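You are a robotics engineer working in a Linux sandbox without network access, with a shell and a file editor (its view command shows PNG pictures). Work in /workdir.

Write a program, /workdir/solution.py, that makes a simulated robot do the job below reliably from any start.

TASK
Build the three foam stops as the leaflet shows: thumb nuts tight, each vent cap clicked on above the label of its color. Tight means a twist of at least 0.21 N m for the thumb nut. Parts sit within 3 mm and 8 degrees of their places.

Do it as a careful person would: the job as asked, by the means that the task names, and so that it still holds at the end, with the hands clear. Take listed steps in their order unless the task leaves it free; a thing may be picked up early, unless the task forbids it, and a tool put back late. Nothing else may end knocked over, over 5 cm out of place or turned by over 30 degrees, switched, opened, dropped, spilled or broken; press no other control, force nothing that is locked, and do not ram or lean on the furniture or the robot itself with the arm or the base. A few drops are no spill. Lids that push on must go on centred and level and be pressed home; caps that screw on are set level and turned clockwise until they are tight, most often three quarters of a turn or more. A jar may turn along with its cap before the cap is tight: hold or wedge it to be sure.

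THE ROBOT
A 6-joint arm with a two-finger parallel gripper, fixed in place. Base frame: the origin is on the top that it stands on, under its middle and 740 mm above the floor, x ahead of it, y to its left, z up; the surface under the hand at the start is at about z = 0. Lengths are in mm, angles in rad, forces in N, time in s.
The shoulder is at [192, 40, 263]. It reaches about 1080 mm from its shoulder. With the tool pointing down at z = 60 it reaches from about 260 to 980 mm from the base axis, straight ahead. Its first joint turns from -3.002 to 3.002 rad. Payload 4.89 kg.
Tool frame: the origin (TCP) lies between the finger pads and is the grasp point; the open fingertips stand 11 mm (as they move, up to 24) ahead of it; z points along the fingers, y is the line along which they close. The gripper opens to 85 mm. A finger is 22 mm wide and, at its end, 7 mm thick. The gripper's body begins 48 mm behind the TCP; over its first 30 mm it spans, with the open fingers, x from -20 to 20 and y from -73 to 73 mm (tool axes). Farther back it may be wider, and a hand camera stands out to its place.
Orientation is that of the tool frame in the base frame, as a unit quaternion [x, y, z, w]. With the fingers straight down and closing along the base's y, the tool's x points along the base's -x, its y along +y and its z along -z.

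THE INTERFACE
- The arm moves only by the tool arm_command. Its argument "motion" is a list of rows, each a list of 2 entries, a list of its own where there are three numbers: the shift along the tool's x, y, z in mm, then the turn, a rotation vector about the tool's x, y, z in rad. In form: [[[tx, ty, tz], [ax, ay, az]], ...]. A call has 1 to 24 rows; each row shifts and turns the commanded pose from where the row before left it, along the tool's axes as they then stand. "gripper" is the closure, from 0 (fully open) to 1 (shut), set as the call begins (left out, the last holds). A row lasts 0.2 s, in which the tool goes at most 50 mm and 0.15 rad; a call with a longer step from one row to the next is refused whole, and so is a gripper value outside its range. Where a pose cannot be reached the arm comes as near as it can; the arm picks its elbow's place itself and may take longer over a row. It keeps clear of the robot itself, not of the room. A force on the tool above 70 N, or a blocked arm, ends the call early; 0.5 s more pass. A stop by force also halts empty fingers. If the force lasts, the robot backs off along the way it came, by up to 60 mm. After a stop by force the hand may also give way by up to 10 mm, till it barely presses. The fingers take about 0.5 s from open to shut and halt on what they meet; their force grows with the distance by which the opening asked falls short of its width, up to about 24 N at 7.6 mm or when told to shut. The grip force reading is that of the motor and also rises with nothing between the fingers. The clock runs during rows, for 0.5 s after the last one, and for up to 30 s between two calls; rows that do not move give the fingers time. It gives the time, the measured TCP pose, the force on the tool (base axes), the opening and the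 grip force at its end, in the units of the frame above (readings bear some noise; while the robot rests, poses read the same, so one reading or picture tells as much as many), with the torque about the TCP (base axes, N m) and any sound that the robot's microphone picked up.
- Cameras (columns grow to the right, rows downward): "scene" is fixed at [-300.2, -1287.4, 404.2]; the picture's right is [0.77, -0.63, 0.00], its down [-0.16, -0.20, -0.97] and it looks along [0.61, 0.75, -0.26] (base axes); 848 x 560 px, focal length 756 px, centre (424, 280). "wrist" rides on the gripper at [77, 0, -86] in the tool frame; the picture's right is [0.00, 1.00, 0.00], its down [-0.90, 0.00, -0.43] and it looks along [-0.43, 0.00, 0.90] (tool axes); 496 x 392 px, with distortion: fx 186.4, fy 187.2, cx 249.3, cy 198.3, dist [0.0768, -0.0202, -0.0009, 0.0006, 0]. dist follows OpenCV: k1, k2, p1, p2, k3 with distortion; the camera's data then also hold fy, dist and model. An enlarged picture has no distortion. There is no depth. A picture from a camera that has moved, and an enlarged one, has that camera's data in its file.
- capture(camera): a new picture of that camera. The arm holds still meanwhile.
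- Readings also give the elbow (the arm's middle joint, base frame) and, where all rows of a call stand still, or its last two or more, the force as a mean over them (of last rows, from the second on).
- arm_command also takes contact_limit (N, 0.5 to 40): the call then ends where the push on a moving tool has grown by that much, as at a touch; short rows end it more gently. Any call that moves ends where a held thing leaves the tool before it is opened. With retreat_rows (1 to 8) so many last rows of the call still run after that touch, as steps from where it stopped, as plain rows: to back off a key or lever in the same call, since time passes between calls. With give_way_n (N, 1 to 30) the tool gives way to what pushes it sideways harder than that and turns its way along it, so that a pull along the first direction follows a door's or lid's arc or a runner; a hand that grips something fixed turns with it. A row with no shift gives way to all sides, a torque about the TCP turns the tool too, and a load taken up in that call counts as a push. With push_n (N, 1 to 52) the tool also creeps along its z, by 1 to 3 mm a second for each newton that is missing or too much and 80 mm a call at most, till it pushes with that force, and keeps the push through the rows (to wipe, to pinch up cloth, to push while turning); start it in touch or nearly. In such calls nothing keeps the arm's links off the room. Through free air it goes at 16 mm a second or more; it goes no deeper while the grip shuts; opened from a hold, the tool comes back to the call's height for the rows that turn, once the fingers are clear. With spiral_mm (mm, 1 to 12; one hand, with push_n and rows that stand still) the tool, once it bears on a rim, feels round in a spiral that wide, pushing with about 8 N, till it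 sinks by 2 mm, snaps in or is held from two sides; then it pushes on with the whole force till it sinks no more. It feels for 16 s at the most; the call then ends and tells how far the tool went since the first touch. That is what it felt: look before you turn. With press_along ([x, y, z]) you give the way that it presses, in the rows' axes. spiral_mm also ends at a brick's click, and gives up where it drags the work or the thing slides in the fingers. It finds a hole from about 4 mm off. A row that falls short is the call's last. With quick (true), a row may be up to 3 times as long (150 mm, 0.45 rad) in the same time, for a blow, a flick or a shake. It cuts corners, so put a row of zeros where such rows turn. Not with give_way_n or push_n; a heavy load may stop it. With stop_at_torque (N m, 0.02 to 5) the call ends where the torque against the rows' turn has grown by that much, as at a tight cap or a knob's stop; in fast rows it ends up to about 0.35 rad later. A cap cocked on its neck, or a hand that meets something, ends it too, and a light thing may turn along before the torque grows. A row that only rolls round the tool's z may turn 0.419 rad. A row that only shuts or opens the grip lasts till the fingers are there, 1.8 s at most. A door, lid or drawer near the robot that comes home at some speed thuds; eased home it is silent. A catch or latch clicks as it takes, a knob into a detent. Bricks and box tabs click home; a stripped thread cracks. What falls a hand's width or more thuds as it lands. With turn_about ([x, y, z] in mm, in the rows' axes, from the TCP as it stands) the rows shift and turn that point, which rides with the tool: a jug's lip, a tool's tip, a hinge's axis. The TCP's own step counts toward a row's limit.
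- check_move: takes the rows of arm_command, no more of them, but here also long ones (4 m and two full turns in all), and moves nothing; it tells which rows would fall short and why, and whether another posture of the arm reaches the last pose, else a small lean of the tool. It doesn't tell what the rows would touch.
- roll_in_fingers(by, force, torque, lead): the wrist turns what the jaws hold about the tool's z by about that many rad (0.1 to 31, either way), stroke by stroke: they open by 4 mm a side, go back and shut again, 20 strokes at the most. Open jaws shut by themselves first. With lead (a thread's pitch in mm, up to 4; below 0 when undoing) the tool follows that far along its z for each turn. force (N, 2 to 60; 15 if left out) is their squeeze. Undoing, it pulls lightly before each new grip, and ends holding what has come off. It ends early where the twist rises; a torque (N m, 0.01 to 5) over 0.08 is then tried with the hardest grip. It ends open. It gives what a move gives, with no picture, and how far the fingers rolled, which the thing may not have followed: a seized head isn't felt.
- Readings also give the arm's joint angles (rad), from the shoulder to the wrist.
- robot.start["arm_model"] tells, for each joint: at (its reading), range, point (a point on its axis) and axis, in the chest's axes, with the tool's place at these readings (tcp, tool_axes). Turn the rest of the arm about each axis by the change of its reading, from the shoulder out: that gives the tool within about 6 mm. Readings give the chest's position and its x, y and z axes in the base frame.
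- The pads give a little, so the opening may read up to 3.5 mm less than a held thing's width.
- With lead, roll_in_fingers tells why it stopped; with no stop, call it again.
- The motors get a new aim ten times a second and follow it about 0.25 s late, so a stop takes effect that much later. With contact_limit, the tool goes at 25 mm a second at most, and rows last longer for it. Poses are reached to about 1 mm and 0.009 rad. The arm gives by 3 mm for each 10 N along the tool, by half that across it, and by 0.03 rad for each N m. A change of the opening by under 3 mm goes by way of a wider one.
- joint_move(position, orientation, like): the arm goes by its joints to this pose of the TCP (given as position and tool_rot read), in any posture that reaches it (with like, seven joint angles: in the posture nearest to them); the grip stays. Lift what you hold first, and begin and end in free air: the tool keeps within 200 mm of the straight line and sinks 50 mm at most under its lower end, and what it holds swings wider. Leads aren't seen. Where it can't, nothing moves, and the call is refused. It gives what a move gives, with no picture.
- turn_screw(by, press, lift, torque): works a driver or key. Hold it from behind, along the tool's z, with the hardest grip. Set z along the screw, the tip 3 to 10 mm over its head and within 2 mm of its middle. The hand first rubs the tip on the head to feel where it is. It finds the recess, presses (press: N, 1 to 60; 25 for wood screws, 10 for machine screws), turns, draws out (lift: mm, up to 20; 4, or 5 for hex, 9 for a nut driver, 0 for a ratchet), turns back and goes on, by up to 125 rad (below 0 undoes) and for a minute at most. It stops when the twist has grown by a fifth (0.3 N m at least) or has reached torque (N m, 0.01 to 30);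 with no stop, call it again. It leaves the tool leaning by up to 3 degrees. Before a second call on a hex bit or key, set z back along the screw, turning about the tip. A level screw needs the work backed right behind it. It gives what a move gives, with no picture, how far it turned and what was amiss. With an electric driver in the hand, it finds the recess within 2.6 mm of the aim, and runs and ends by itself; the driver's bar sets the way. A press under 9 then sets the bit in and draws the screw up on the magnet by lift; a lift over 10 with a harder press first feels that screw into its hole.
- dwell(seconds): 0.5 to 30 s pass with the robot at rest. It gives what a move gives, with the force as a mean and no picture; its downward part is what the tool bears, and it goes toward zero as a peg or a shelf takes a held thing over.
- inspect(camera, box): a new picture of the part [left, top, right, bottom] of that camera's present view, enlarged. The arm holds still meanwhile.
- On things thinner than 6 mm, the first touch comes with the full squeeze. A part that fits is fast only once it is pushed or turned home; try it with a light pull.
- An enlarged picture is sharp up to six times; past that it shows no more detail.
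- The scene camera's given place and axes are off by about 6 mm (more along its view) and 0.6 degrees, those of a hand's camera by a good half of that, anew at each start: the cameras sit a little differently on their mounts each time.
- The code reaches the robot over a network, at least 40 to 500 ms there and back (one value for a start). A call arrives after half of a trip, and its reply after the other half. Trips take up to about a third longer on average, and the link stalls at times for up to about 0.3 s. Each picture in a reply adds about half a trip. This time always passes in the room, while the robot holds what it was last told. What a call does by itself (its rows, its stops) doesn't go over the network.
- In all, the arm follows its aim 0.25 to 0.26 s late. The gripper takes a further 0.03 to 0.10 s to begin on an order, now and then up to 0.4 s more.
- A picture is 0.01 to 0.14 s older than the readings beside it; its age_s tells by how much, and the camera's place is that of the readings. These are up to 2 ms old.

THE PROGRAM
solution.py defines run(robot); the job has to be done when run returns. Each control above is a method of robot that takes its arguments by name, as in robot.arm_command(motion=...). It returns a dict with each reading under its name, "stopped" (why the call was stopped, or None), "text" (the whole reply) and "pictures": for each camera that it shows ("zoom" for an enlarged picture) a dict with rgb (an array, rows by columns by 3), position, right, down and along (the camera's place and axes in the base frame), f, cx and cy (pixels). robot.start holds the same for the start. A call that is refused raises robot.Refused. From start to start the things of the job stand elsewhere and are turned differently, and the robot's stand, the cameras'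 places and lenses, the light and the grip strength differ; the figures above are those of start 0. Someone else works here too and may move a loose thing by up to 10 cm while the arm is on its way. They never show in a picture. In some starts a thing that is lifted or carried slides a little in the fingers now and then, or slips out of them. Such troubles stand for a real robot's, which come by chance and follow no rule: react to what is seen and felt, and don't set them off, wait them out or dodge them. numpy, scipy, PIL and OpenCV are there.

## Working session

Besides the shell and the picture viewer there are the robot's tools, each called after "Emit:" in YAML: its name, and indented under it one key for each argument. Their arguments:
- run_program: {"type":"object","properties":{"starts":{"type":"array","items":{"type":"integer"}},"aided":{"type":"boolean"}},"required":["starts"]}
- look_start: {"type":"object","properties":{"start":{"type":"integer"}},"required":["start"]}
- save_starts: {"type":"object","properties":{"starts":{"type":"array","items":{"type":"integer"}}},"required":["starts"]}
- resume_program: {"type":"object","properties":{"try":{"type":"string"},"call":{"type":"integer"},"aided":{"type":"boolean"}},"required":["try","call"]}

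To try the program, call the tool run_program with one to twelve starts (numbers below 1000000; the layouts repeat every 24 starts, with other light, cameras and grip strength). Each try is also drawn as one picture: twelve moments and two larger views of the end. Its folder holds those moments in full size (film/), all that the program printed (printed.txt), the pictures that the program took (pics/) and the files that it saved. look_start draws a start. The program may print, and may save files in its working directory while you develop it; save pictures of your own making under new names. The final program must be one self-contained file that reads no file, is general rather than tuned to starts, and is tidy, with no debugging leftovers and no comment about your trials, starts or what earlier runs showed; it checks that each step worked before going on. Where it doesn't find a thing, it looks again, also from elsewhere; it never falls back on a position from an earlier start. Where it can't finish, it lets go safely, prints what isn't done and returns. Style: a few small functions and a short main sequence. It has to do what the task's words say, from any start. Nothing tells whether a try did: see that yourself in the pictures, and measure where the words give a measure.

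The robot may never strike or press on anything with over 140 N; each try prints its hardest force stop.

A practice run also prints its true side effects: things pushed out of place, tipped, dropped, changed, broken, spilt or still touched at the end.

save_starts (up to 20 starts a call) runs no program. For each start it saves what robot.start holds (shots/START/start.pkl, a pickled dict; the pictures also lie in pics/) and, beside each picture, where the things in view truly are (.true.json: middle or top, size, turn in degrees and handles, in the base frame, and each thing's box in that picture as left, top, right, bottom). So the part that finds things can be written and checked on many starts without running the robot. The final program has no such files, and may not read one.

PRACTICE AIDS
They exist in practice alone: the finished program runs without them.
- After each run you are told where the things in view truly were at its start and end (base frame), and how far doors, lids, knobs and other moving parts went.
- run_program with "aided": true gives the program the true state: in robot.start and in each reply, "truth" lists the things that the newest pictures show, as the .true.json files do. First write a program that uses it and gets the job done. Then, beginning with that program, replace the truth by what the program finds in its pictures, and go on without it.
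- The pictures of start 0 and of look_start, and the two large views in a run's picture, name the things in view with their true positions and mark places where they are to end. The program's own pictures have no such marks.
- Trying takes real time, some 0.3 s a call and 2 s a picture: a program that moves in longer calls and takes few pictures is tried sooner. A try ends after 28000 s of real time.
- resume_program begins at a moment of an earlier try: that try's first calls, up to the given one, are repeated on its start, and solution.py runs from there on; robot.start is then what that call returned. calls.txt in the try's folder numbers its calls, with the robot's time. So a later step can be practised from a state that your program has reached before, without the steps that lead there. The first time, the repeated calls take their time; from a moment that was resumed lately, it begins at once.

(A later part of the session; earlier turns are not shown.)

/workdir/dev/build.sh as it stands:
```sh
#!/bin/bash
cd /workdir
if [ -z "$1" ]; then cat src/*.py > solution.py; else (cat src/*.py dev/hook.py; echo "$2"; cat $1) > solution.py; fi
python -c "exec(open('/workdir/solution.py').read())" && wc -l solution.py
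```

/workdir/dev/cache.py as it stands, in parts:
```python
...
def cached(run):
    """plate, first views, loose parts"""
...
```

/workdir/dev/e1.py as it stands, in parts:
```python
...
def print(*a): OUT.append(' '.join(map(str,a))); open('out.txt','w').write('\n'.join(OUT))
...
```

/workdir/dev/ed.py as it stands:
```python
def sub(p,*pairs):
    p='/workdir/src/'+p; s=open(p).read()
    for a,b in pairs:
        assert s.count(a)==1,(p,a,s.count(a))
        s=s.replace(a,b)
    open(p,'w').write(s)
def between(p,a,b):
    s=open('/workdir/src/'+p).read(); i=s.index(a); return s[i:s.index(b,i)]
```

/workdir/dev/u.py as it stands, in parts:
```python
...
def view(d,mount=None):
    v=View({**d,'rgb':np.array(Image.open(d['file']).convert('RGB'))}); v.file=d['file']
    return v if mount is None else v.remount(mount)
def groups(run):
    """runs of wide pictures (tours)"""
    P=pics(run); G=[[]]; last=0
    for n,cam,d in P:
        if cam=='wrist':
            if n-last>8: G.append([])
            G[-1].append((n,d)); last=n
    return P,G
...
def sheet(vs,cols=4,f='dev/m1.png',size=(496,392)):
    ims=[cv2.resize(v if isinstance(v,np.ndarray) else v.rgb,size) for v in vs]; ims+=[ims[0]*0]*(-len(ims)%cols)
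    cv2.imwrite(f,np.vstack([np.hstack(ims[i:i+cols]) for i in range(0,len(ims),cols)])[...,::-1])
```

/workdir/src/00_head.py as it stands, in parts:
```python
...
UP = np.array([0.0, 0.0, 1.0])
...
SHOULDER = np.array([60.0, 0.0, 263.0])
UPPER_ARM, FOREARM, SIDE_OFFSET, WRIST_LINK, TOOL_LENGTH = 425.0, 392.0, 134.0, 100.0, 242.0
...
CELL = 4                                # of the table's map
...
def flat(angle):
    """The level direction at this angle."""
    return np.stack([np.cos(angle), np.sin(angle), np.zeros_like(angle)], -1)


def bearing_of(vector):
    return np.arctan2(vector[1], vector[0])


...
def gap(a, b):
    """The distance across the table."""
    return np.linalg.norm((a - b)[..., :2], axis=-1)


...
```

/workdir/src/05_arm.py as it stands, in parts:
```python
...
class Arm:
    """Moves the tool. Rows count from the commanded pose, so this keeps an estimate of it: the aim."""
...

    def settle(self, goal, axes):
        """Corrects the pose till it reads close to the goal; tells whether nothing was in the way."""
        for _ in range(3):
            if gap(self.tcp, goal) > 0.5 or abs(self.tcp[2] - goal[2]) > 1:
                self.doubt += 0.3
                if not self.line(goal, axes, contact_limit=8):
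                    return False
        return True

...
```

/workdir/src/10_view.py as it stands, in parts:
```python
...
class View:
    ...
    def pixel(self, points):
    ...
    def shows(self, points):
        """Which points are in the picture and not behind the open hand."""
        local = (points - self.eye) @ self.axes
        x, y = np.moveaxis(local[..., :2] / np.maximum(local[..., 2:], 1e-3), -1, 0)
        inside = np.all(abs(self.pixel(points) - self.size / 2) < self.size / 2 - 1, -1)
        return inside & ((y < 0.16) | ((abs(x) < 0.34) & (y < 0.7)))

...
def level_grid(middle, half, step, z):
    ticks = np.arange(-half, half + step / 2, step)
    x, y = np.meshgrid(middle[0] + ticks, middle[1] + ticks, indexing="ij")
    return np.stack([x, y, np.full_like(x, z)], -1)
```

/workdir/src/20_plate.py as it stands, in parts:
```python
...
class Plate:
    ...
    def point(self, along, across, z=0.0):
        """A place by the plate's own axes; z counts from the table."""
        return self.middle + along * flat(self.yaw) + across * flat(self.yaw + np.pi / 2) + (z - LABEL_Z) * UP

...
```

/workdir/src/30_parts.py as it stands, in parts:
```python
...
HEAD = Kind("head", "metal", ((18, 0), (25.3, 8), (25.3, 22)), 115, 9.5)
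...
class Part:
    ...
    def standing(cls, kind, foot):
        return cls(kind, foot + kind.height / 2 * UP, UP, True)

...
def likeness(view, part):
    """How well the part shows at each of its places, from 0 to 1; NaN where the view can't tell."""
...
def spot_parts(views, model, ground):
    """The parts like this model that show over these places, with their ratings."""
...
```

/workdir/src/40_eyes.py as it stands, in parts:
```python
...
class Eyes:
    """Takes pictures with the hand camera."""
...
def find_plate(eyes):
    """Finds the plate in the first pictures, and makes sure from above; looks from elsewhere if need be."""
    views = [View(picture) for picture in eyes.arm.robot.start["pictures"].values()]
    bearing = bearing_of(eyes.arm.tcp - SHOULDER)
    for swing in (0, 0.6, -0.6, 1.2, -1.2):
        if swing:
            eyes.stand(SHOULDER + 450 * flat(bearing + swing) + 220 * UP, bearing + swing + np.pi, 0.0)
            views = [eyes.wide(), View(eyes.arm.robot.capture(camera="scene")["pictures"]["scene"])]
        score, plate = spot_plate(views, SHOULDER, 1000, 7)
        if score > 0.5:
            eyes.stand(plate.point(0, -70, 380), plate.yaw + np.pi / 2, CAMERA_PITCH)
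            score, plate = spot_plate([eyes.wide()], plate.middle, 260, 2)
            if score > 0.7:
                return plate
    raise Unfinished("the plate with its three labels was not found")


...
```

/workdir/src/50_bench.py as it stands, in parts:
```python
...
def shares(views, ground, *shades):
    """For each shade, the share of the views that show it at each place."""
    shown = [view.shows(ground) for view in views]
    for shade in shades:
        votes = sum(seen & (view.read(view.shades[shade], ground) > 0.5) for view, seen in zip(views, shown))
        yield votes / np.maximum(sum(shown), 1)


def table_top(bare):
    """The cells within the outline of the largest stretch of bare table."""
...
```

```bash
cd /workdir; cat > /tmp/j.py <<'E'
import pickle,glob,numpy as np
np.set_printoptions(precision=2,suppress=True,linewidth=200)
for d in sorted(glob.glob('shots/*'),key=lambda s:int(s.split('/')[-1])):
    s=pickle.load(open(d+'/start.pkl','rb')); n=int(d.split('/')[-1])
    print(n,n%24,np.array(s['joint angles']),np.array(s['position']).round(),np.array(s['tool_rot']),np.array(s['elbow']).round())
print(s['arm_model']); print([k for k in s])
E
python /tmp/j.py
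```

```text
0 0 [-1.28 -0.23  0.    1.92  1.69  1.57 -1.28] [ 302. -336.  388.] [0. 1. 0. 0.] [ 38.  96. 679.]
1 1 [-1.43  0.21  0.    1.54  1.75  1.57 -1.43] [ 276. -550.  368.] [0. 1. 0. 0.] [ 78. -87. 678.]
2 2 [-1.   -0.03  0.    1.85  1.82  1.57 -1.  ] [ 424. -321.  350.] [0. 1. 0. 0.] [ 57.  16. 686.]
3 3 [-0.78 -0.08  0.    1.76  1.69  1.57 -0.78] [ 479. -224.  400.] [-0.  1. -0.  0.] [ 41.  29. 687.]
4 4 [-1.17 -0.02  0.    1.69  1.67  1.57 -1.17] [ 371. -393.  407.] [0. 1. 0. 0.] [ 64.   9. 687.]
5 5 [-0.76  0.13  0.    1.68  1.81  1.57 -0.76] [ 540. -274.  349.] [0. 1. 0. 0.] [106. -34. 686.]
6 6 [ 0.   -0.11  0.    1.76  1.65  1.57  0.  ] [503. 135. 414.] [0. 1. 0. 0.] [ 11.   6. 685.]
7 7 [-0.78 -0.24  0.    1.91  1.68  1.57 -0.78] [ 432. -179.  394.] [ 0.  1. -0.  0.] [ -6.  74. 678.]
8 8 [-1.07  0.18  0.    1.5   1.69  1.57 -1.07] [ 450. -432.  394.] [0. 1. 0. 0.] [105. -66. 680.]
9 9 [-1.31  0.09  0.    1.61  1.7   1.57 -1.31] [ 323. -474.  394.] [0. 1. 0. 0.] [ 76. -34. 690.]
10 10 [0.44 0.12 0.   1.7  1.82 1.57 0.44] [482. 346. 347.] [0. 1. 0. 0.] [101.  25. 686.]
11 11 [-0.61 -0.18  0.    2.03  1.85  1.57 -0.61] [ 466. -119.  331.] [0. 1. 0. 0.] [  2.  48. 680.]
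12 12 [-0.93 -0.21  0.    2.09  1.88  1.57 -0.93] [ 398. -225.  318.] [0. 1. 0. 0.] [ 11.  77. 678.]
13 13 [0.84 0.12 0.   1.69 1.8  1.57 0.84] [314. 485. 352.] [0. 1. 0. 0.] [ 87.  43. 687.]
14 14 [-0.48 -0.18  0.    1.94  1.76  1.57 -0.48] [485. -70. 366.] [0. 1. 0. 0.] [ -4.  41. 683.]
15 15 [-0.87 -0.26  0.    1.97  1.71  1.57 -0.87] [ 407. -204.  377.] [ 0.  1. -0. -0.] [ -6.  89. 674.]
16 16 [-0.87 -0.31  0.    1.95  1.64  1.57 -0.87] [ 394. -192.  400.] [ 0.  1. -0. -0.] [-17. 104. 668.]
17 17 [-1.21 -0.18  0.    2.03  1.84  1.57 -1.21] [ 326. -327.  334.] [-0.  1. -0.  0.] [ 38.  76. 682.]
18 18 [0.23 0.09 0.   1.59 1.68 1.57 0.23] [541. 253. 404.] [0. 1. 0. 0.] [ 93.  16. 688.]
19 19 [-1.52  0.14  0.    1.67  1.81  1.57 -1.52] [ 221. -532.  349.] [0. 1. 0. 0.] [ 70. -57. 686.]
20 20 [-1.28  0.1   0.    1.78  1.89  1.57 -1.28] [ 336. -455.  323.] [0. 1. 0. 0.] [ 79. -39. 688.]
21 21 [-0.44  0.11  0.    1.56  1.68  1.57 -0.44] [ 603. -110.  402.] [0. 1. 0. 0.] [107. -15. 687.]
22 22 [ 1.39 -1.53  0.    1.36 -0.17  1.57  1.4 ] [-141. -361.  424.] [0. 1. 0. 0.] [ -21. -418.  278.]
23 23 [-1.31  0.07  0.    1.57  1.65  1.57 -1.31] [ 326. -469.  415.] [0. 1. 0. 0.] [ 72. -28. 686.]
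43 19 [-0.54 -0.14  0.    1.78  1.65  1.57 -0.54] [ 499. -105.  413.] [0. 1. 0. 0.] [ 14.  38. 683.]
44 20 [-1.51 -0.11  0.    1.95  1.85  1.57 -1.51] [ 220. -423.  337.] [0. 1. 0. 0.] [ 62.  46. 685.]
46 22 [-1.36 -0.19  0.    1.94  1.75  1.57 -1.36] [ 276. -367.  369.] [0. 1. 0. 0.] [ 47.  80. 680.]
48 0 [-0.94  0.13  0.    1.64  1.77  1.57 -0.94] [ 486. -357.  366.] [0. 1. 0. 0.] [ 99. -42. 686.]
68 20 [-1.22  0.29  0.    1.57  1.86  1.57 -1.22] [ 391. -514.  316.] [0. 1. 0. 0.] [ 105. -109.  670.]
70 22 [-1.89  0.15  0.    1.63  1.78  1.57 -1.89] [  16. -560.  361.] [0. 1. 0. 0.] [ 47. -60. 683.]
72 0 [-0.92  0.17  0.    1.5   1.67  1.57 -0.92] [ 507. -366.  401.] [0. 1. 0. 0.] [108. -54. 685.]
92 20 [-1.67  0.23  0.    1.54  1.76  1.57 -1.67] [ 137. -590.  361.] [0. 1. 0. 0.] [ 56. -96. 676.]
94 22 [-1.02  0.12  0.    1.57  1.69  1.57 -1.02] [ 457. -389.  397.] [0. 1. 0. 0.] [ 91. -39. 686.]
96 0 [-1.51  0.12  0.    1.52  1.64  1.57 -1.51] [ 226. -534.  415.] [0. 1. 0. 0.] [ 71. -50. 686.]
116 20 [-1.19  0.04  0.    1.63  1.68  1.57 -1.19] [ 372. -424.  405.] [0. 1. 0. 0.] [ 75. -16. 687.]
118 22 [-1.62 -0.18  0.    2.01  1.83  1.57 -1.62] [ 172. -409.  338.] [0. 1. 0. 0.] [ 69.  79. 678.]
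120 0 [-1.81  0.08  0.    1.63  1.71  1.57 -1.81] [  66. -538.  390.] [0. 1. 0. 0.] [ 58. -32. 687.]
140 20 [-1.31  0.26  0.    1.4   1.66  1.57 -1.31] [ 346. -544.  397.] [0. 1. 0. 0.] [  93. -104.  674.]
142 22 [-1.28 -0.14  0.    2.02  1.89  1.57 -1.28] [ 307. -358.  321.] [0. 1. 0. 0.] [ 50.  58. 685.]
144 0 [-1.36  0.09  0.    1.56  1.65  1.57 -1.36] [ 299. -489.  413.] [0. 1. 0. 0.] [ 75. -34. 687.]
164 20 [-1.89  0.11  0.    1.73  1.84  1.57 -1.88] [  25. -542.  339.] [0. 1. 0. 0.] [ 51. -49. 686.]
166 22 [-1.39  0.18  0.    1.66  1.84  1.57 -1.39] [ 294. -520.  336.] [0. 1. 0. 0.] [ 82. -73. 676.]
168 0 [-0.18  0.13  0.    1.67  1.8   1.57 -0.18] [613.  35. 353.] [0. 1. 0. 0.] [116.  -3. 686.]
188 20 [-1.88  0.24  0.    1.41  1.65  1.57 -1.88] [   7. -603.  404.] [0. 1. 0. 0.] [ 37. -97. 676.]
190 22 [-1.1   0.02  0.    1.69  1.7   1.57 -1.1 ] [ 405. -379.  394.] [0. 1. 0. 0.] [ 69.  -2. 686.]
192 0 [-1.35  0.23  0.    1.44  1.67  1.57 -1.35] [ 317. -544.  394.] [0. 1. 0. 0.] [ 90. -92. 677.]
212 20 [-1.9   0.08  0.    1.66  1.74  1.57 -1.9 ] [  19. -536.  378.] [0. 1. 0. 0.] [ 58. -34. 690.]
214 22 [-1.47 -0.1   0.    1.94  1.84  1.57 -1.47] [ 238. -419.  339.] [0. 1. 0. 0.] [ 61.  46. 685.]
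216 0 [-1.2   0.11  0.    1.69  1.8   1.57 -1.2 ] [ 374. -446.  352.] [0. 1. 0. 0.] [ 84. -46. 688.]
238 22 [-1.62  0.16  0.    1.55  1.7   1.57 -1.62] [ 167. -561.  389.] [0. 1. 0. 0.] [ 63. -68. 682.]
240 0 [-1.4   0.04  0.    1.83  1.87  1.57 -1.4 ] [ 277. -461.  329.] [0. 1. 0. 0.] [ 70. -14. 688.]
264 0 [-0.95 -0.01  0.    1.75  1.73  1.57 -0.95] [ 450. -312.  384.] [0. 1. 0. 0.] [ 62.   8. 688.]
{'at': [-0.94719, -0.01431, 0.0, 1.74463, 1.73032, 1.5708, -0.94719], 'range': [[-2.96706, 2.96706], [-1.65806, 1.95477], [0.0, 0.0], [0.03491, 2.86234], [-1.15192, 4.76475], [-2.96706, 2.96706], [-3.05433, 3.05433]], 'point': [[60.0, 0.0, 0.0], [172.0, 80.6, 0.0], [172.0, 80.6, 0.0], [62.1, 9.0, 425.0], [288.1, -305.1, 362.7], [391.2, -231.0, 362.7], [449.6, -312.1, 262.7]], 'axis': [[0.0, 0.0, 1.0], [0.8118, 0.584, 0.0], [0.0, 0.0, 0.0], [0.8118, 0.584, 0.0], [-0.8118, -0.584, 0.0], [-0.584, 0.8118, 0.0], [0.0, 0.0, -1.0]], 'slides': [False, False, False, False, False, False, False], 'tcp': [449.6, -312.1, 120.7], 'tool_axes': [[-1.0, 0.0, 0.0], [0.0, 1.0, 0.0], [0.0, 0.0, -1.0]]}
['stopped', 'text', 'clock', 'position', 'tool_rot', 'ft_force', 'wrist_torque', 'opening', 'grasp_force', 'joint angles', 'elbow', 'chest position', 'chest axes', 'pictures', 'arm_model']
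```

View /workdir/shots/22/pics/000_scene.png

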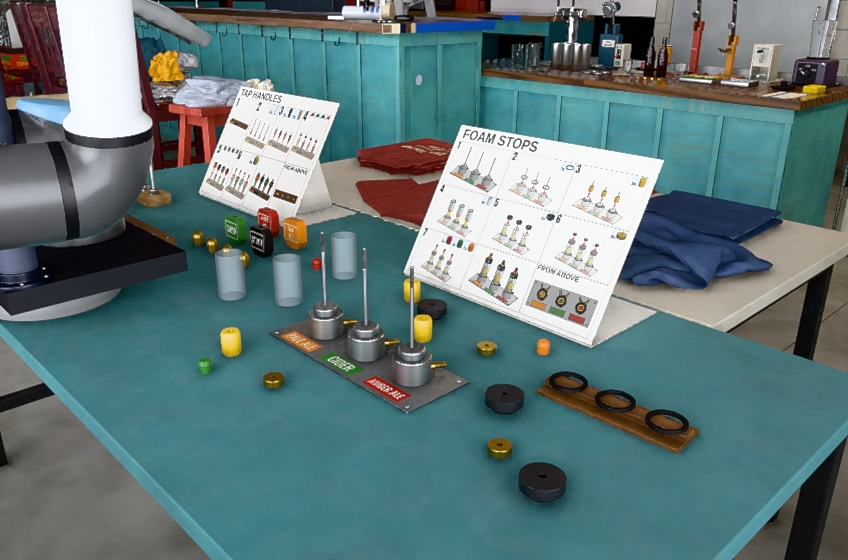

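```bash
cd /workdir; ls shots/22/pics runs/021_start22 runs/021_start22/pics; cat runs/021_start22/calls.txt | head -30; cat runs/021_start22/printed.txt; python -c "
import pickle;s=pickle.load(open('shots/22/start.pkl','rb'));print(s['arm_model']);print(s['text']);print({k:v for k,v in s['pictures']['scene'].items() if k!='rgb'})"
```

```text
runs/021_start22:
calls.txt
film
film.png
pics
printed.txt
solution.py

runs/021_start22/pics:
000_scene.json
000_scene.png
000_wrist.json
000_wrist.png
003_wrist.json
003_wrist.png
006_wrist.json
006_wrist.png
007_scene.json
007_scene.png
009_wrist.json
009_wrist.png
010_wrist.json
010_wrist.png
012_scene.json
012_scene.png
014_wrist.json
014_wrist.png
017_wrist.json
017_wrist.png
018_scene.json
018_scene.png
020_wrist.json
020_wrist.png
023_wrist.json
023_wrist.png
024_scene.json
024_scene.png
026_wrist.json
026_wrist.png

shots/22/pics:
000_scene.json
000_scene.png
000_scene.true.json
000_wrist.json
000_wrist.png
000_wrist.true.json
1 6.1 s arm_command
2 6.2 s capture
3 12.0 s arm_command
4 12.2 s capture
5 12.4 s capture
6 15.4 s arm_command
7 15.6 s capture
8 21.4 s capture
9 21.6 s capture
10 24.4 s arm_command
11 24.6 s capture
12 31.1 s arm_command
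13 31.2 s capture
14 31.5 s capture
15 34.4 s arm_command
16 34.6 s capture
17 42.3 s arm_command
18 42.5 s capture
19 42.7 s capture
20 46.0 s arm_command
21 46.2 s capture
Stopped: the plate with its three labels was not found. Not done: all.
{'at': [1.39347, -1.53222, 0.0, 1.36118, -0.17087, 1.5708, 1.39365], 'range': [[-2.96706, 2.96706], [-1.65806, 1.95477], [0.0, 0.0], [0.03491, 2.86234], [-1.15192, 4.76475], [-2.96706, 2.96706], [-3.05433, 3.05433]], 'point': [[60.0, 0.0, 0.0], [-75.8, 24.3, 0.0], [-75.8, 24.3, 0.0], [-21.8, -416.8, 16.4], [-33.6, -482.4, 402.7], [-158.6, -460.0, 402.7], [-140.9, -361.6, 302.7]], 'axis': [[0.0, 0.0, 1.0], [-0.9843, 0.1764, 0.0], [0.0, 0.0, 0.0], [-0.9843, 0.1764, 0.0], [0.9843, -0.1764, 0.0], [-0.1764, -0.9843, -0.0001], [0.0, 0.0001, -1.0]], 'slides': [False, False, False, False, False, False, False], 'tcp': [-140.9, -361.6, 160.7], 'tool_axes': [[-1.0, 0.0002, 0.0], [0.0002, 1.0, 0.0001], [0.0, 0.0001, -1.0]]}
clock: 0.0
position: [-141.0, -361.4, 423.7]
tool_rot: [0.0, 1.0, 0.0, 0.0]
ft_force: [-0.2, -0.3, 0.1]
wrist_torque: [0.02, -0.02, 0.05]
opening: 85.3
grasp_force: 0.1
joint angles: [1.393, -1.532, 0.0, 1.361, -0.171, 1.571, 1.395]
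elbow: [-21.4, -418.5, 278.1]
chest position: [0.2, -0.1, 263.1]
chest axes: [[1.0, -0.0002, 0.0], [0.0002, 1.0, 0.0], [0.0, 0.0, 1.0]]
{'position': array([ -354. , -1308.5,   502.4]), 'right': array([ 0.7134, -0.7007,  0.    ]), 'down': array([-0.252 , -0.2565, -0.9331]), 'along': array([ 0.6539,  0.6657, -0.3596]), 'f': 737.8, 'cx': 424.0, 'cy': 280.0, 'age_s': 0.11}
```

View /workdir/runs/021_start22/film.png

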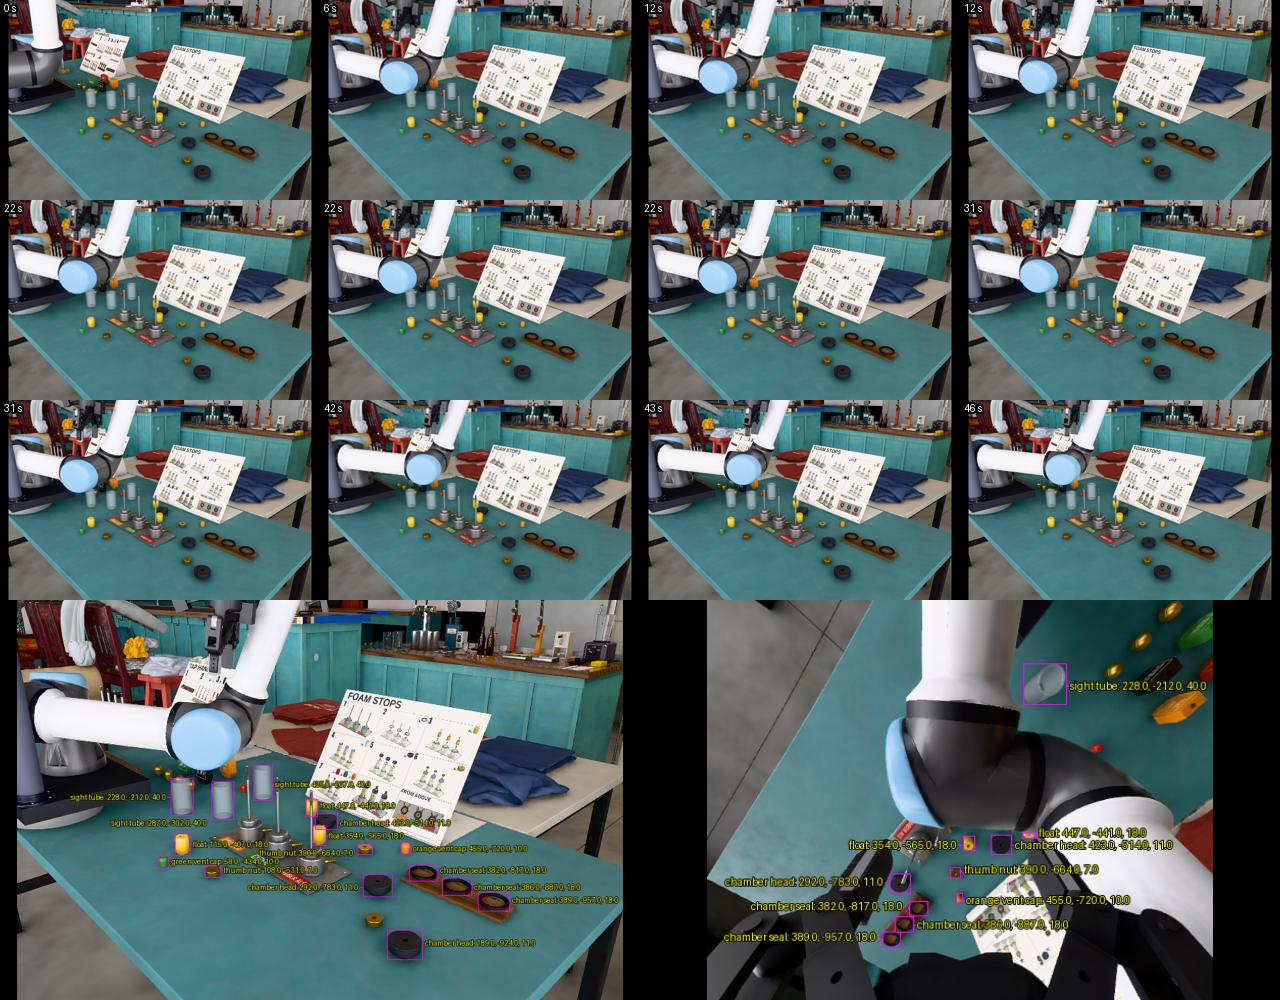

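```bash
cd /workdir; cat > /tmp/e.py <<'E'
import sys; sys.path.insert(0,'dev')
from ed import *
sub('05_arm.py',('''    def settle(self, goal, axes):''','''    def unfold(self):
        """If the arm is bent over backwards, swings it away from the pole and brings it over to the front."""
        _, back, _, bend, *_ = self.reply["joint angles"]
        for shoulder, elbow in np.linspace((back, bend), (0, 1.7), 4) if back < -0.8 else ():
            tilts = np.array([shoulder, shoulder + elbow])
            ahead, up = np.array([np.sin(tilts), np.cos(tilts)]) @ [UPPER_ARM, FOREARM]
            tcp = SHOULDER + [ahead + WRIST_LINK, SIDE_OFFSET, up - TOOL_LENGTH]
            joints = [0, shoulder, 0, elbow, shoulder + elbow, np.pi / 2, 0]
            self.note(self.robot.joint_move(position=tcp.tolist(), orientation=[0, 1, 0, 0], like=joints), fresh=True)

    def settle(self, goal, axes):'''))
sub('40_eyes.py',('''    bearing = bearing_of(eyes.arm.tcp - SHOULDER)
    for swing''','''    bearing = bearing_of(eyes.arm.tcp - SHOULDER)
    eyes.arm.unfold()
    for swing'''))
E
python /tmp/e.py
cat > dev/expF.py <<'E'
def run(robot):
    eyes = Eyes(Arm(robot)); arm=eyes.arm
    old=arm.note
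    def note(reply,*a,**k):
        print(reply['clock'],reply['joint angles'],reply['position'],reply['ft_force'],reply['stopped'],[l for l in reply['text'].splitlines() if not l.startswith(_PLAIN)])
        robot.capture(camera='scene')
        return old(reply,*a,**k)
    arm.note=note
    p=find_plate(eyes); print(p)
E
dev/build.sh dev/expF.py ""; cat runs/021_start19/printed.txt; cat runs/021_start20/printed.txt
```

```text
1386 solution.py
head, foam stop 3: none was found
head, foam stop 3: none was found
head, foam stop 3: the fingers missed it
head, foam stop 3: none was found
head, foam stop 3: none was found
head, foam stop 3: none was found
head, foam stop 3: none was found
head, foam stop 3: none was found
head, foam stop 3: none was found
head, foam stop 3: none was found
Stopped: a head could not be put on. Not done: head on foam stop 3, thumb nut on foam stop 1, thumb nut on foam stop 2, thumb nut on foam stop 3, orange vent cap on foam stop 1, green vent cap on foam stop 2, red vent cap on foam stop 3.
float, foam stop 1: it is not where it was
orange vent cap, foam stop 1: a pose was out of reach
orange vent cap, foam stop 1: a pose was out of reach
orange vent cap, foam stop 1: a pose was out of reach
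orange vent cap, foam stop 1: a pose was out of reach
orange vent cap, foam stop 1: a pose was out of reach
orange vent cap, foam stop 1: a pose was out of reach
orange vent cap, foam stop 1: a pose was out of reach
orange vent cap, foam stop 1: a pose was out of reach
orange vent cap, foam stop 1: a pose was out of reach
orange vent cap, foam stop 1: a pose was out of reach
Stopped: a orange vent cap could not be put on. Not done: orange vent cap on foam stop 1, green vent cap on foam stop 2, red vent cap on foam stop 3.
```

Emit:
run_program:
  starts: [22]

```text
start 22: the program ran to its end; ended at 22 s after 13 calls; force stops 0; side effects: none; picture: runs/024_start22/film.png
truly, at the start (base frame, mm): chamber seal middle [382.0, -817.0, 18.0], turned -87.0 degrees; float middle [354.0, -565.0, 18.0], turned -112.0 degrees; sight tube middle [287.0, -302.0, 40.0], turned -107.0 degrees; chamber head middle [189.0, -924.0, 11.0], turned 158.0 degrees; chamber seal middle [386.0, -887.0, 18.0], turned -87.0 degrees; float middle [115.0, -407.0, 18.0], turned -45.0 degrees; sight tube middle [228.0, -212.0, 40.0], turned 3.0 degrees; chamber head middle [423.0, -514.0, 11.0], turned 117.0 degrees; chamber seal middle [389.0, -957.0, 18.0], turned -87.0 degrees; float middle [447.0, -441.0, 18.0], turned 166.0 degrees; sight tube middle [435.0, -267.0, 40.0], turned -170.0 degrees; chamber head middle [292.0, -783.0, 11.0], turned 131.0 degrees; thumb nut middle [390.0, -664.0, 7.0], turned -57.0 degrees; orange vent cap middle [455.0, -720.0, 10.0], turned -164.0 degrees; thumb nut middle [108.0, -531.0, 7.0], turned -34.0 degrees; green vent cap middle [58.0, -434.0, 10.0], turned -92.0 degrees
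truly, at the end (base frame, mm): chamber seal middle [382.0, -817.0, 18.0], turned -87.0 degrees; float middle [354.0, -565.0, 18.0], turned -112.0 degrees; sight tube middle [287.0, -302.0, 40.0], turned -107.0 degrees; chamber head middle [189.0, -924.0, 11.0], turned 158.0 degrees; chamber seal middle [386.0, -887.0, 18.0], turned -87.0 degrees; float middle [115.0, -407.0, 18.0], turned -45.0 degrees; sight tube middle [228.0, -212.0, 40.0], turned 3.0 degrees; chamber head middle [423.0, -514.0, 11.0], turned 117.0 degrees; chamber seal middle [389.0, -957.0, 18.0], turned -87.0 degrees; float middle [447.0, -441.0, 18.0], turned 166.0 degrees; sight tube middle [435.0, -267.0, 40.0], turned -170.0 degrees; chamber head middle [292.0, -783.0, 11.0], turned 131.0 degrees; thumb nut middle [390.0, -664.0, 7.0], turned -57.0 degrees; orange vent cap middle [455.0, -720.0, 10.0], turned -164.0 degrees; thumb nut middle [108.0, -531.0, 7.0], turned -34.0 degrees; green vent cap middle [58.0, -434.0, 10.0], turned -92.0 degrees
2.4 [-0.002, -1.532, 0.0, 1.36, -0.171, 1.573, -0.002] [-331.2, 134.2, 423.9] [0.0, -0.1, 0.4] None []
5.0 [0.0, -1.023, 0.0, 1.475, 0.45, 1.571, 0.002] [-32.3, 134.0, 595.0] [-0.3, -0.3, -1.2] None []
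6.9 [0.0, -0.506, 0.0, 1.583, 1.07, 1.571, 0.0] [297.3, 133.8, 577.7] [0.1, -0.1, 0.1] None []
8.7 [0.0, 0.002, 0.0, 1.698, 1.695, 1.571, 0.0] [548.2, 133.4, 394.8] [0.5, -0.1, 0.2] None []
17.1 [-1.068, 0.122, 0.0, 1.735, 1.669, 1.391, 0.721] [447.2, -336.7, 321.5] [0.3, -0.3, -0.1] None []
21.6 [-1.862, 0.243, 0.0, 1.794, 1.902, 1.141, 1.255] [134.9, -567.5, 267.6] [-0.4, -0.6, 0.3] None []
Plate(middle=array([ 205.22864815, -548.50635371,    4.3       ]), yaw=np.float64(4.71238898038469), colours=('orange', 'green', 'red'))
```

View /workdir/runs/024_start22/film.png

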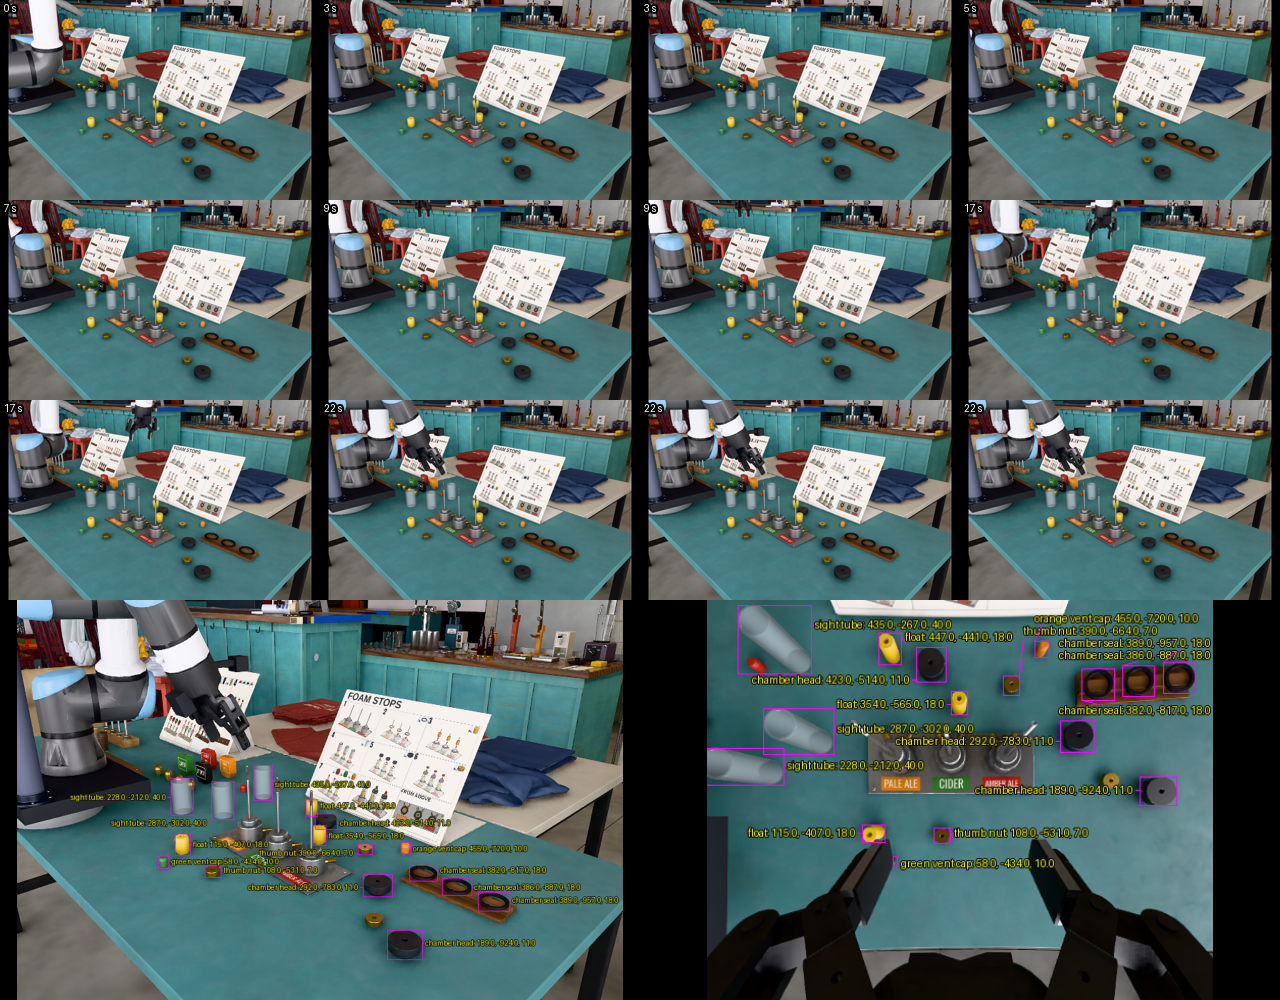

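View /workdir/runs/021_start19/film.png

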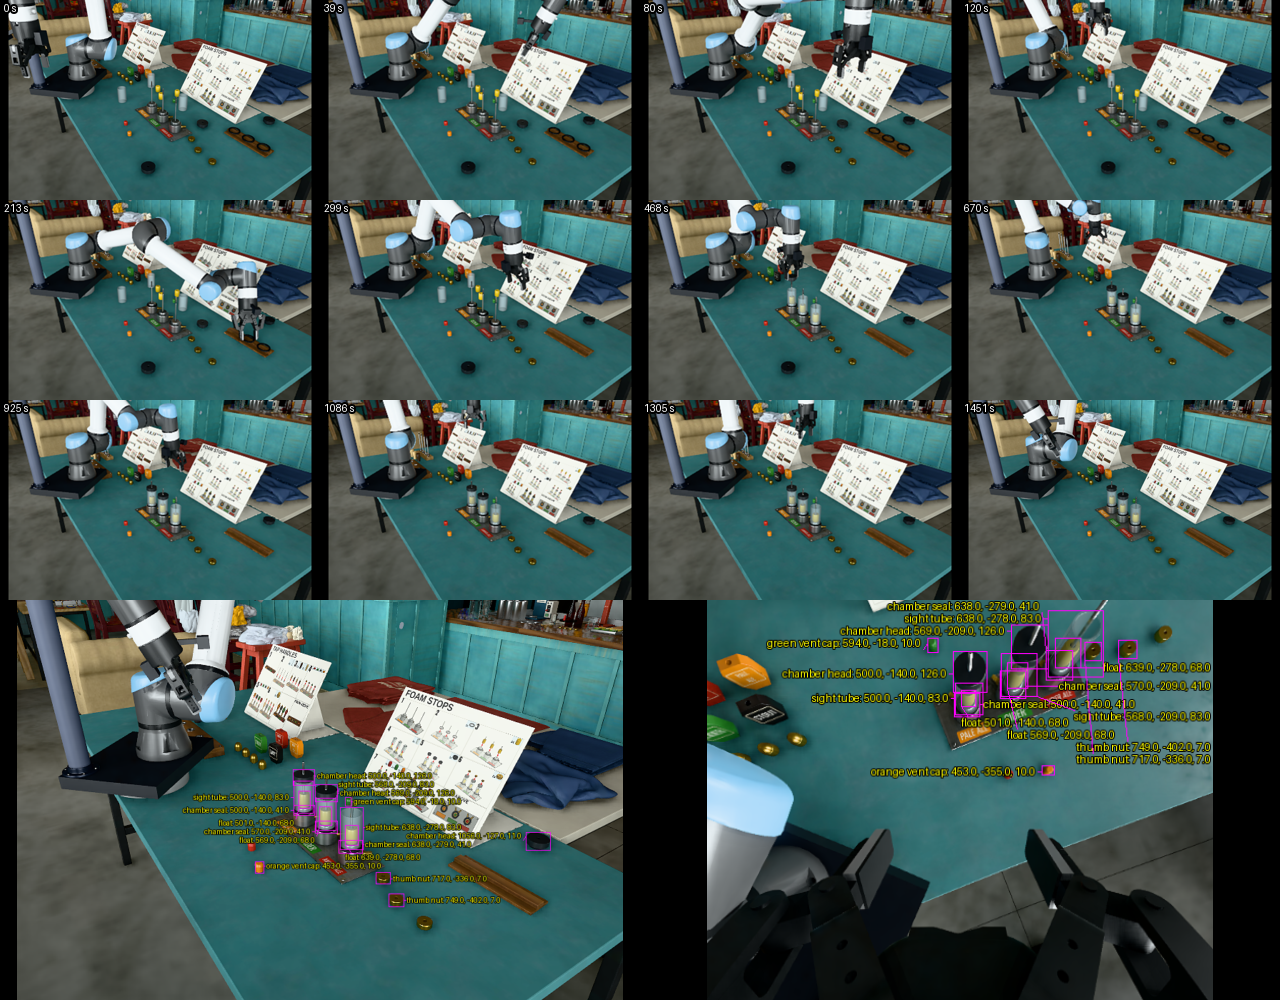

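```bash
cd /workdir; dev/build.sh
```

```text
1329 solution.py
```

```bash
cd /workdir; cat > /tmp/t19.py <<'E'
import sys; sys.path.insert(0,'dev')
from cache import *
plate,W,L=cached('021_start19')
print(plate,len(W))
for p in L: print(p.kind.name,p.middle.round(),end='; ')
h=Part.standing(HEAD,np.array([1056.,-127,0]))
print('\nplate coords',[(h.middle-plate.middle)@flat(plate.yaw+a) for a in (0,np.pi/2)])
ims=[]
for i,v in enumerate(W):
    g=level_grid(h.middle,8,1,11).reshape(-1,3); l=likeness(v,replace(h,middle=g))
    px=v.pixel(h.middle); print(i,v.eye.round(),'dist %.0f'%np.linalg.norm(v.eye-h.middle),px.round(),v.shows(h.middle),'%.2f'%(np.nanmax(l) if np.isfinite(l).any() else np.nan))
    if v.shows(h.middle):
        im=cv2.getRectSubPix(v.rgb,(60,60),tuple(px.astype(float))); im=cv2.resize(im,(240,240),interpolation=cv2.INTER_CUBIC); cv2.putText(im,str(i),(4,20),0,0.6,(255,255,0)); ims.append(im)
sheet(ims,5,size=(240,240))
along, across = np.mgrid[-640:641:CELL, -320:521:CELL]
ground = plate.point(along[..., None], across[..., None])
bare,=shares(W,ground,'table'); t=table_top(bare>0)
print('in table',t[gap(ground,h.middle)<4]); print([(round(s,2),p.middle.round()) for s,p in spot_parts(W,Part.standing(HEAD,0*UP),ground[t])])
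E
python /tmp/t19.py
```

```text
Plate(middle=array([ 536.3, -241.5,    3.9]), yaw=np.float64(5.4981379683088845), colours=('orange', 'green', 'red')) 24
sight tube [423. 155.  40.]; sight tube [315. -62.  40.]; sight tube [647. -81.  40.]; float [517.   6.  18.]; float [479.  96.  18.]; float [598.  61.  18.]; head [ 757. -220.   11.]; head [ 584. -545.   11.]; seal [ 946. -296.   17.]; seal [ 999. -342.   17.]; seal [ 894. -250.   17.]; red vent cap [ 411. -281.    9.]; green vent cap [595. -17.   9.]; orange vent cap [ 453. -355.    9.]; thumb nut [ 718. -336.    6.]; thumb nut [ 805. -457.    6.]; thumb nut [ 749. -401.    6.]; 
plate coords [np.float64(286.6738016146537), np.float64(448.36976521646386)]
0 [ 448. -324.  380.] dist 738 [411. -98.] False nan
1 [ 619. -522.  431.] dist 724 [352. -62.] False nan
2 [ 692. -539.  432.] dist 693 [230. 295.] True 0.55
3 [ 837. -330.  433.] dist 517 [ 217. -148.] False nan
4 [ 786. -321.  430.] dist 535 [132.  99.] True 0.77
5 [ 767. -140.  431.] dist 510 [172. 310.] False nan
6 [ 674. -103.  382.] dist 533 [277. 316.] True 0.10
7 [601. 142. 430.] dist 674 [ -2. 218.] False nan
8 [439. 116. 431.] dist 785 [223. 317.] True 0.00
9 [464. 256. 432.] dist 821 [529. 206.] False nan
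10 [443.  65. 432.] dist 768 [649. -56.] False nan
11 [ 307. -200.  431.] dist 862 [ 357. -128.] False nan
12 [ 470. -304.  380.] dist 715 [486. -22.] False nan
13 [ 621. -493.  430.] dist 706 [425.  -6.] False nan
14 [ 719. -537.  432.] dist 677 [187. 284.] True nan
15 [ 827. -330.  432.] dist 521 [ 294. -152.] False nan
16 [ 857. -351.  431.] dist 516 [131. 129.] True 0.96
17 [ 809. -158.  431.] dist 488 [164. 277.] False nan
18 [695. -80. 382.] dist 519 [220. 310.] True 0.02
19 [574. 209. 430.] dist 721 [-20. 118.] False nan
20 [392. 207. 432.] dist 854 [139. 317.] False nan
21 [401. 362. 432.] dist 920 [455. 292.] False nan
22 [405. 146. 431.] dist 821 [593. 121.] False nan
23 [ 350. -143.  431.] dist 822 [456. -53.] False nan
in table [ True  True  True]
[(np.float64(0.96), array([ 757., -220.,   11.])), (np.float64(0.88), array([ 584., -545.,   11.])), (np.float64(0.58), array([1058., -126.,   11.])), (np.float64(0.53), array([488., -86.,  11.])), (np.float64(0.47), array([315., 223.,  11.])), (np.float64(0.49), array([ 653., -246.,   11.]))]
```

View /workdir/dev/m1.png

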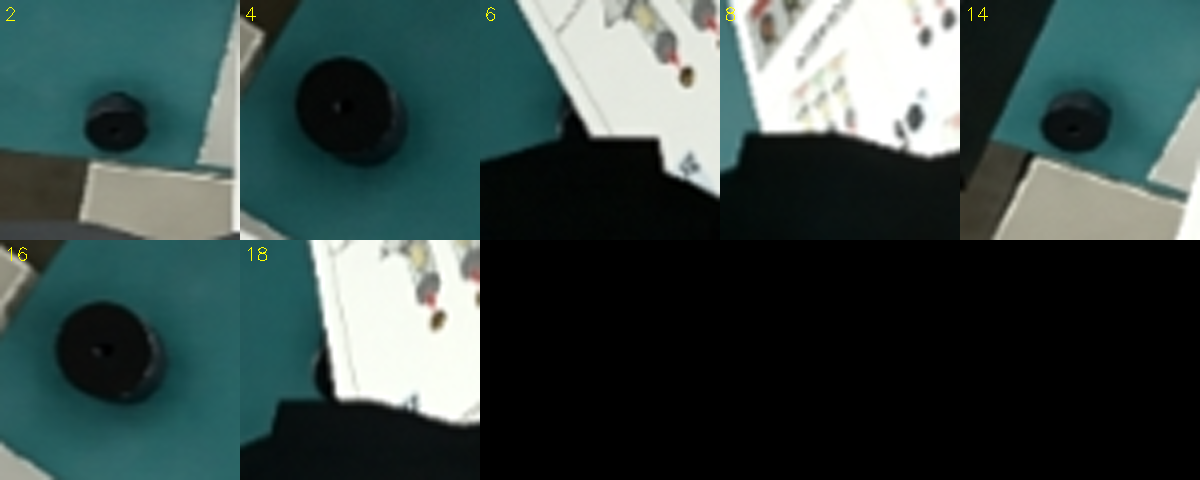

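```bash
cd /workdir; cat > /tmp/t19b.py <<'E'
import sys; sys.path.insert(0,'dev')
from u import *
P,G=groups('021_start19')
print([(g[0][0],g[-1][0],len(g)) for g in G if g])
Z=[(n,d) for n,cam,d in P if cam=='zoom' and n>G[1][0][0]]
ims=[]
for n,d in Z:
    v=view(d); r=v.axes@np.r_[(v.size/2-v.middle)/v.focal,1]; p=v.eye+r*(11-v.eye[2])/r[2]
    print(n,v.eye.round(),'looks at',p.round()); im=v.rgb.copy(); cv2.putText(im,str(n),(4,40),0,1.4,(255,255,0),3); ims.append(im)
sheet(ims[:30],6,size=(248,196))
E
python /tmp/t19b.py
```

```text
[(0, 91, 26), (292, 348, 24), (369, 395, 12), (407, 434, 12), (446, 471, 12), (483, 508, 12), (521, 546, 12), (557, 584, 12), (596, 621, 12)]
352 [265. 373. 304.] looks at [320. 217.  11.]
354 [253. 167. 304.] looks at [321. 224.  11.]
356 [459. 147. 305.] looks at [314. 228.  11.]
398 [272. 370. 304.] looks at [325. 214.  11.]
400 [257. 165. 305.] looks at [325. 220.  11.]
402 [462. 141. 304.] looks at [319. 224.  11.]
437 [624.  20. 305.] looks at [ 527. -116.   11.]
440 [ 525. -109.  304.] looks at [ 527. -113.   11.]
442 [579. -47. 304.] looks at [ 526. -121.   11.]
473 [604.  32. 306.] looks at [ 507. -105.   11.]
477 [357. -66. 304.] looks at [ 523. -106.   11.]
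479 [557. -34. 304.] looks at [ 506. -111.   11.]
510 [ 575. -545.  305.] looks at [ 413. -574.   11.]
513 [ 334. -437.  304.] looks at [ 421. -580.   11.]
516 [ 323. -702.  305.] looks at [ 424. -571.   11.]
549 [ 764. -126.  304.] looks at [ 646. -246.   11.]
551 [ 552. -201.  304.] looks at [ 658. -247.   11.]
553 [ 709. -183.  305.] looks at [ 644. -250.   11.]
586 [ 702. -652.  304.] looks at [ 690. -852.   11.]
588 [ 560. -669.  305.] looks at [ 697. -843.   11.]
591 [ 506. -798.  304.] looks at [ 703. -846.   11.]
```

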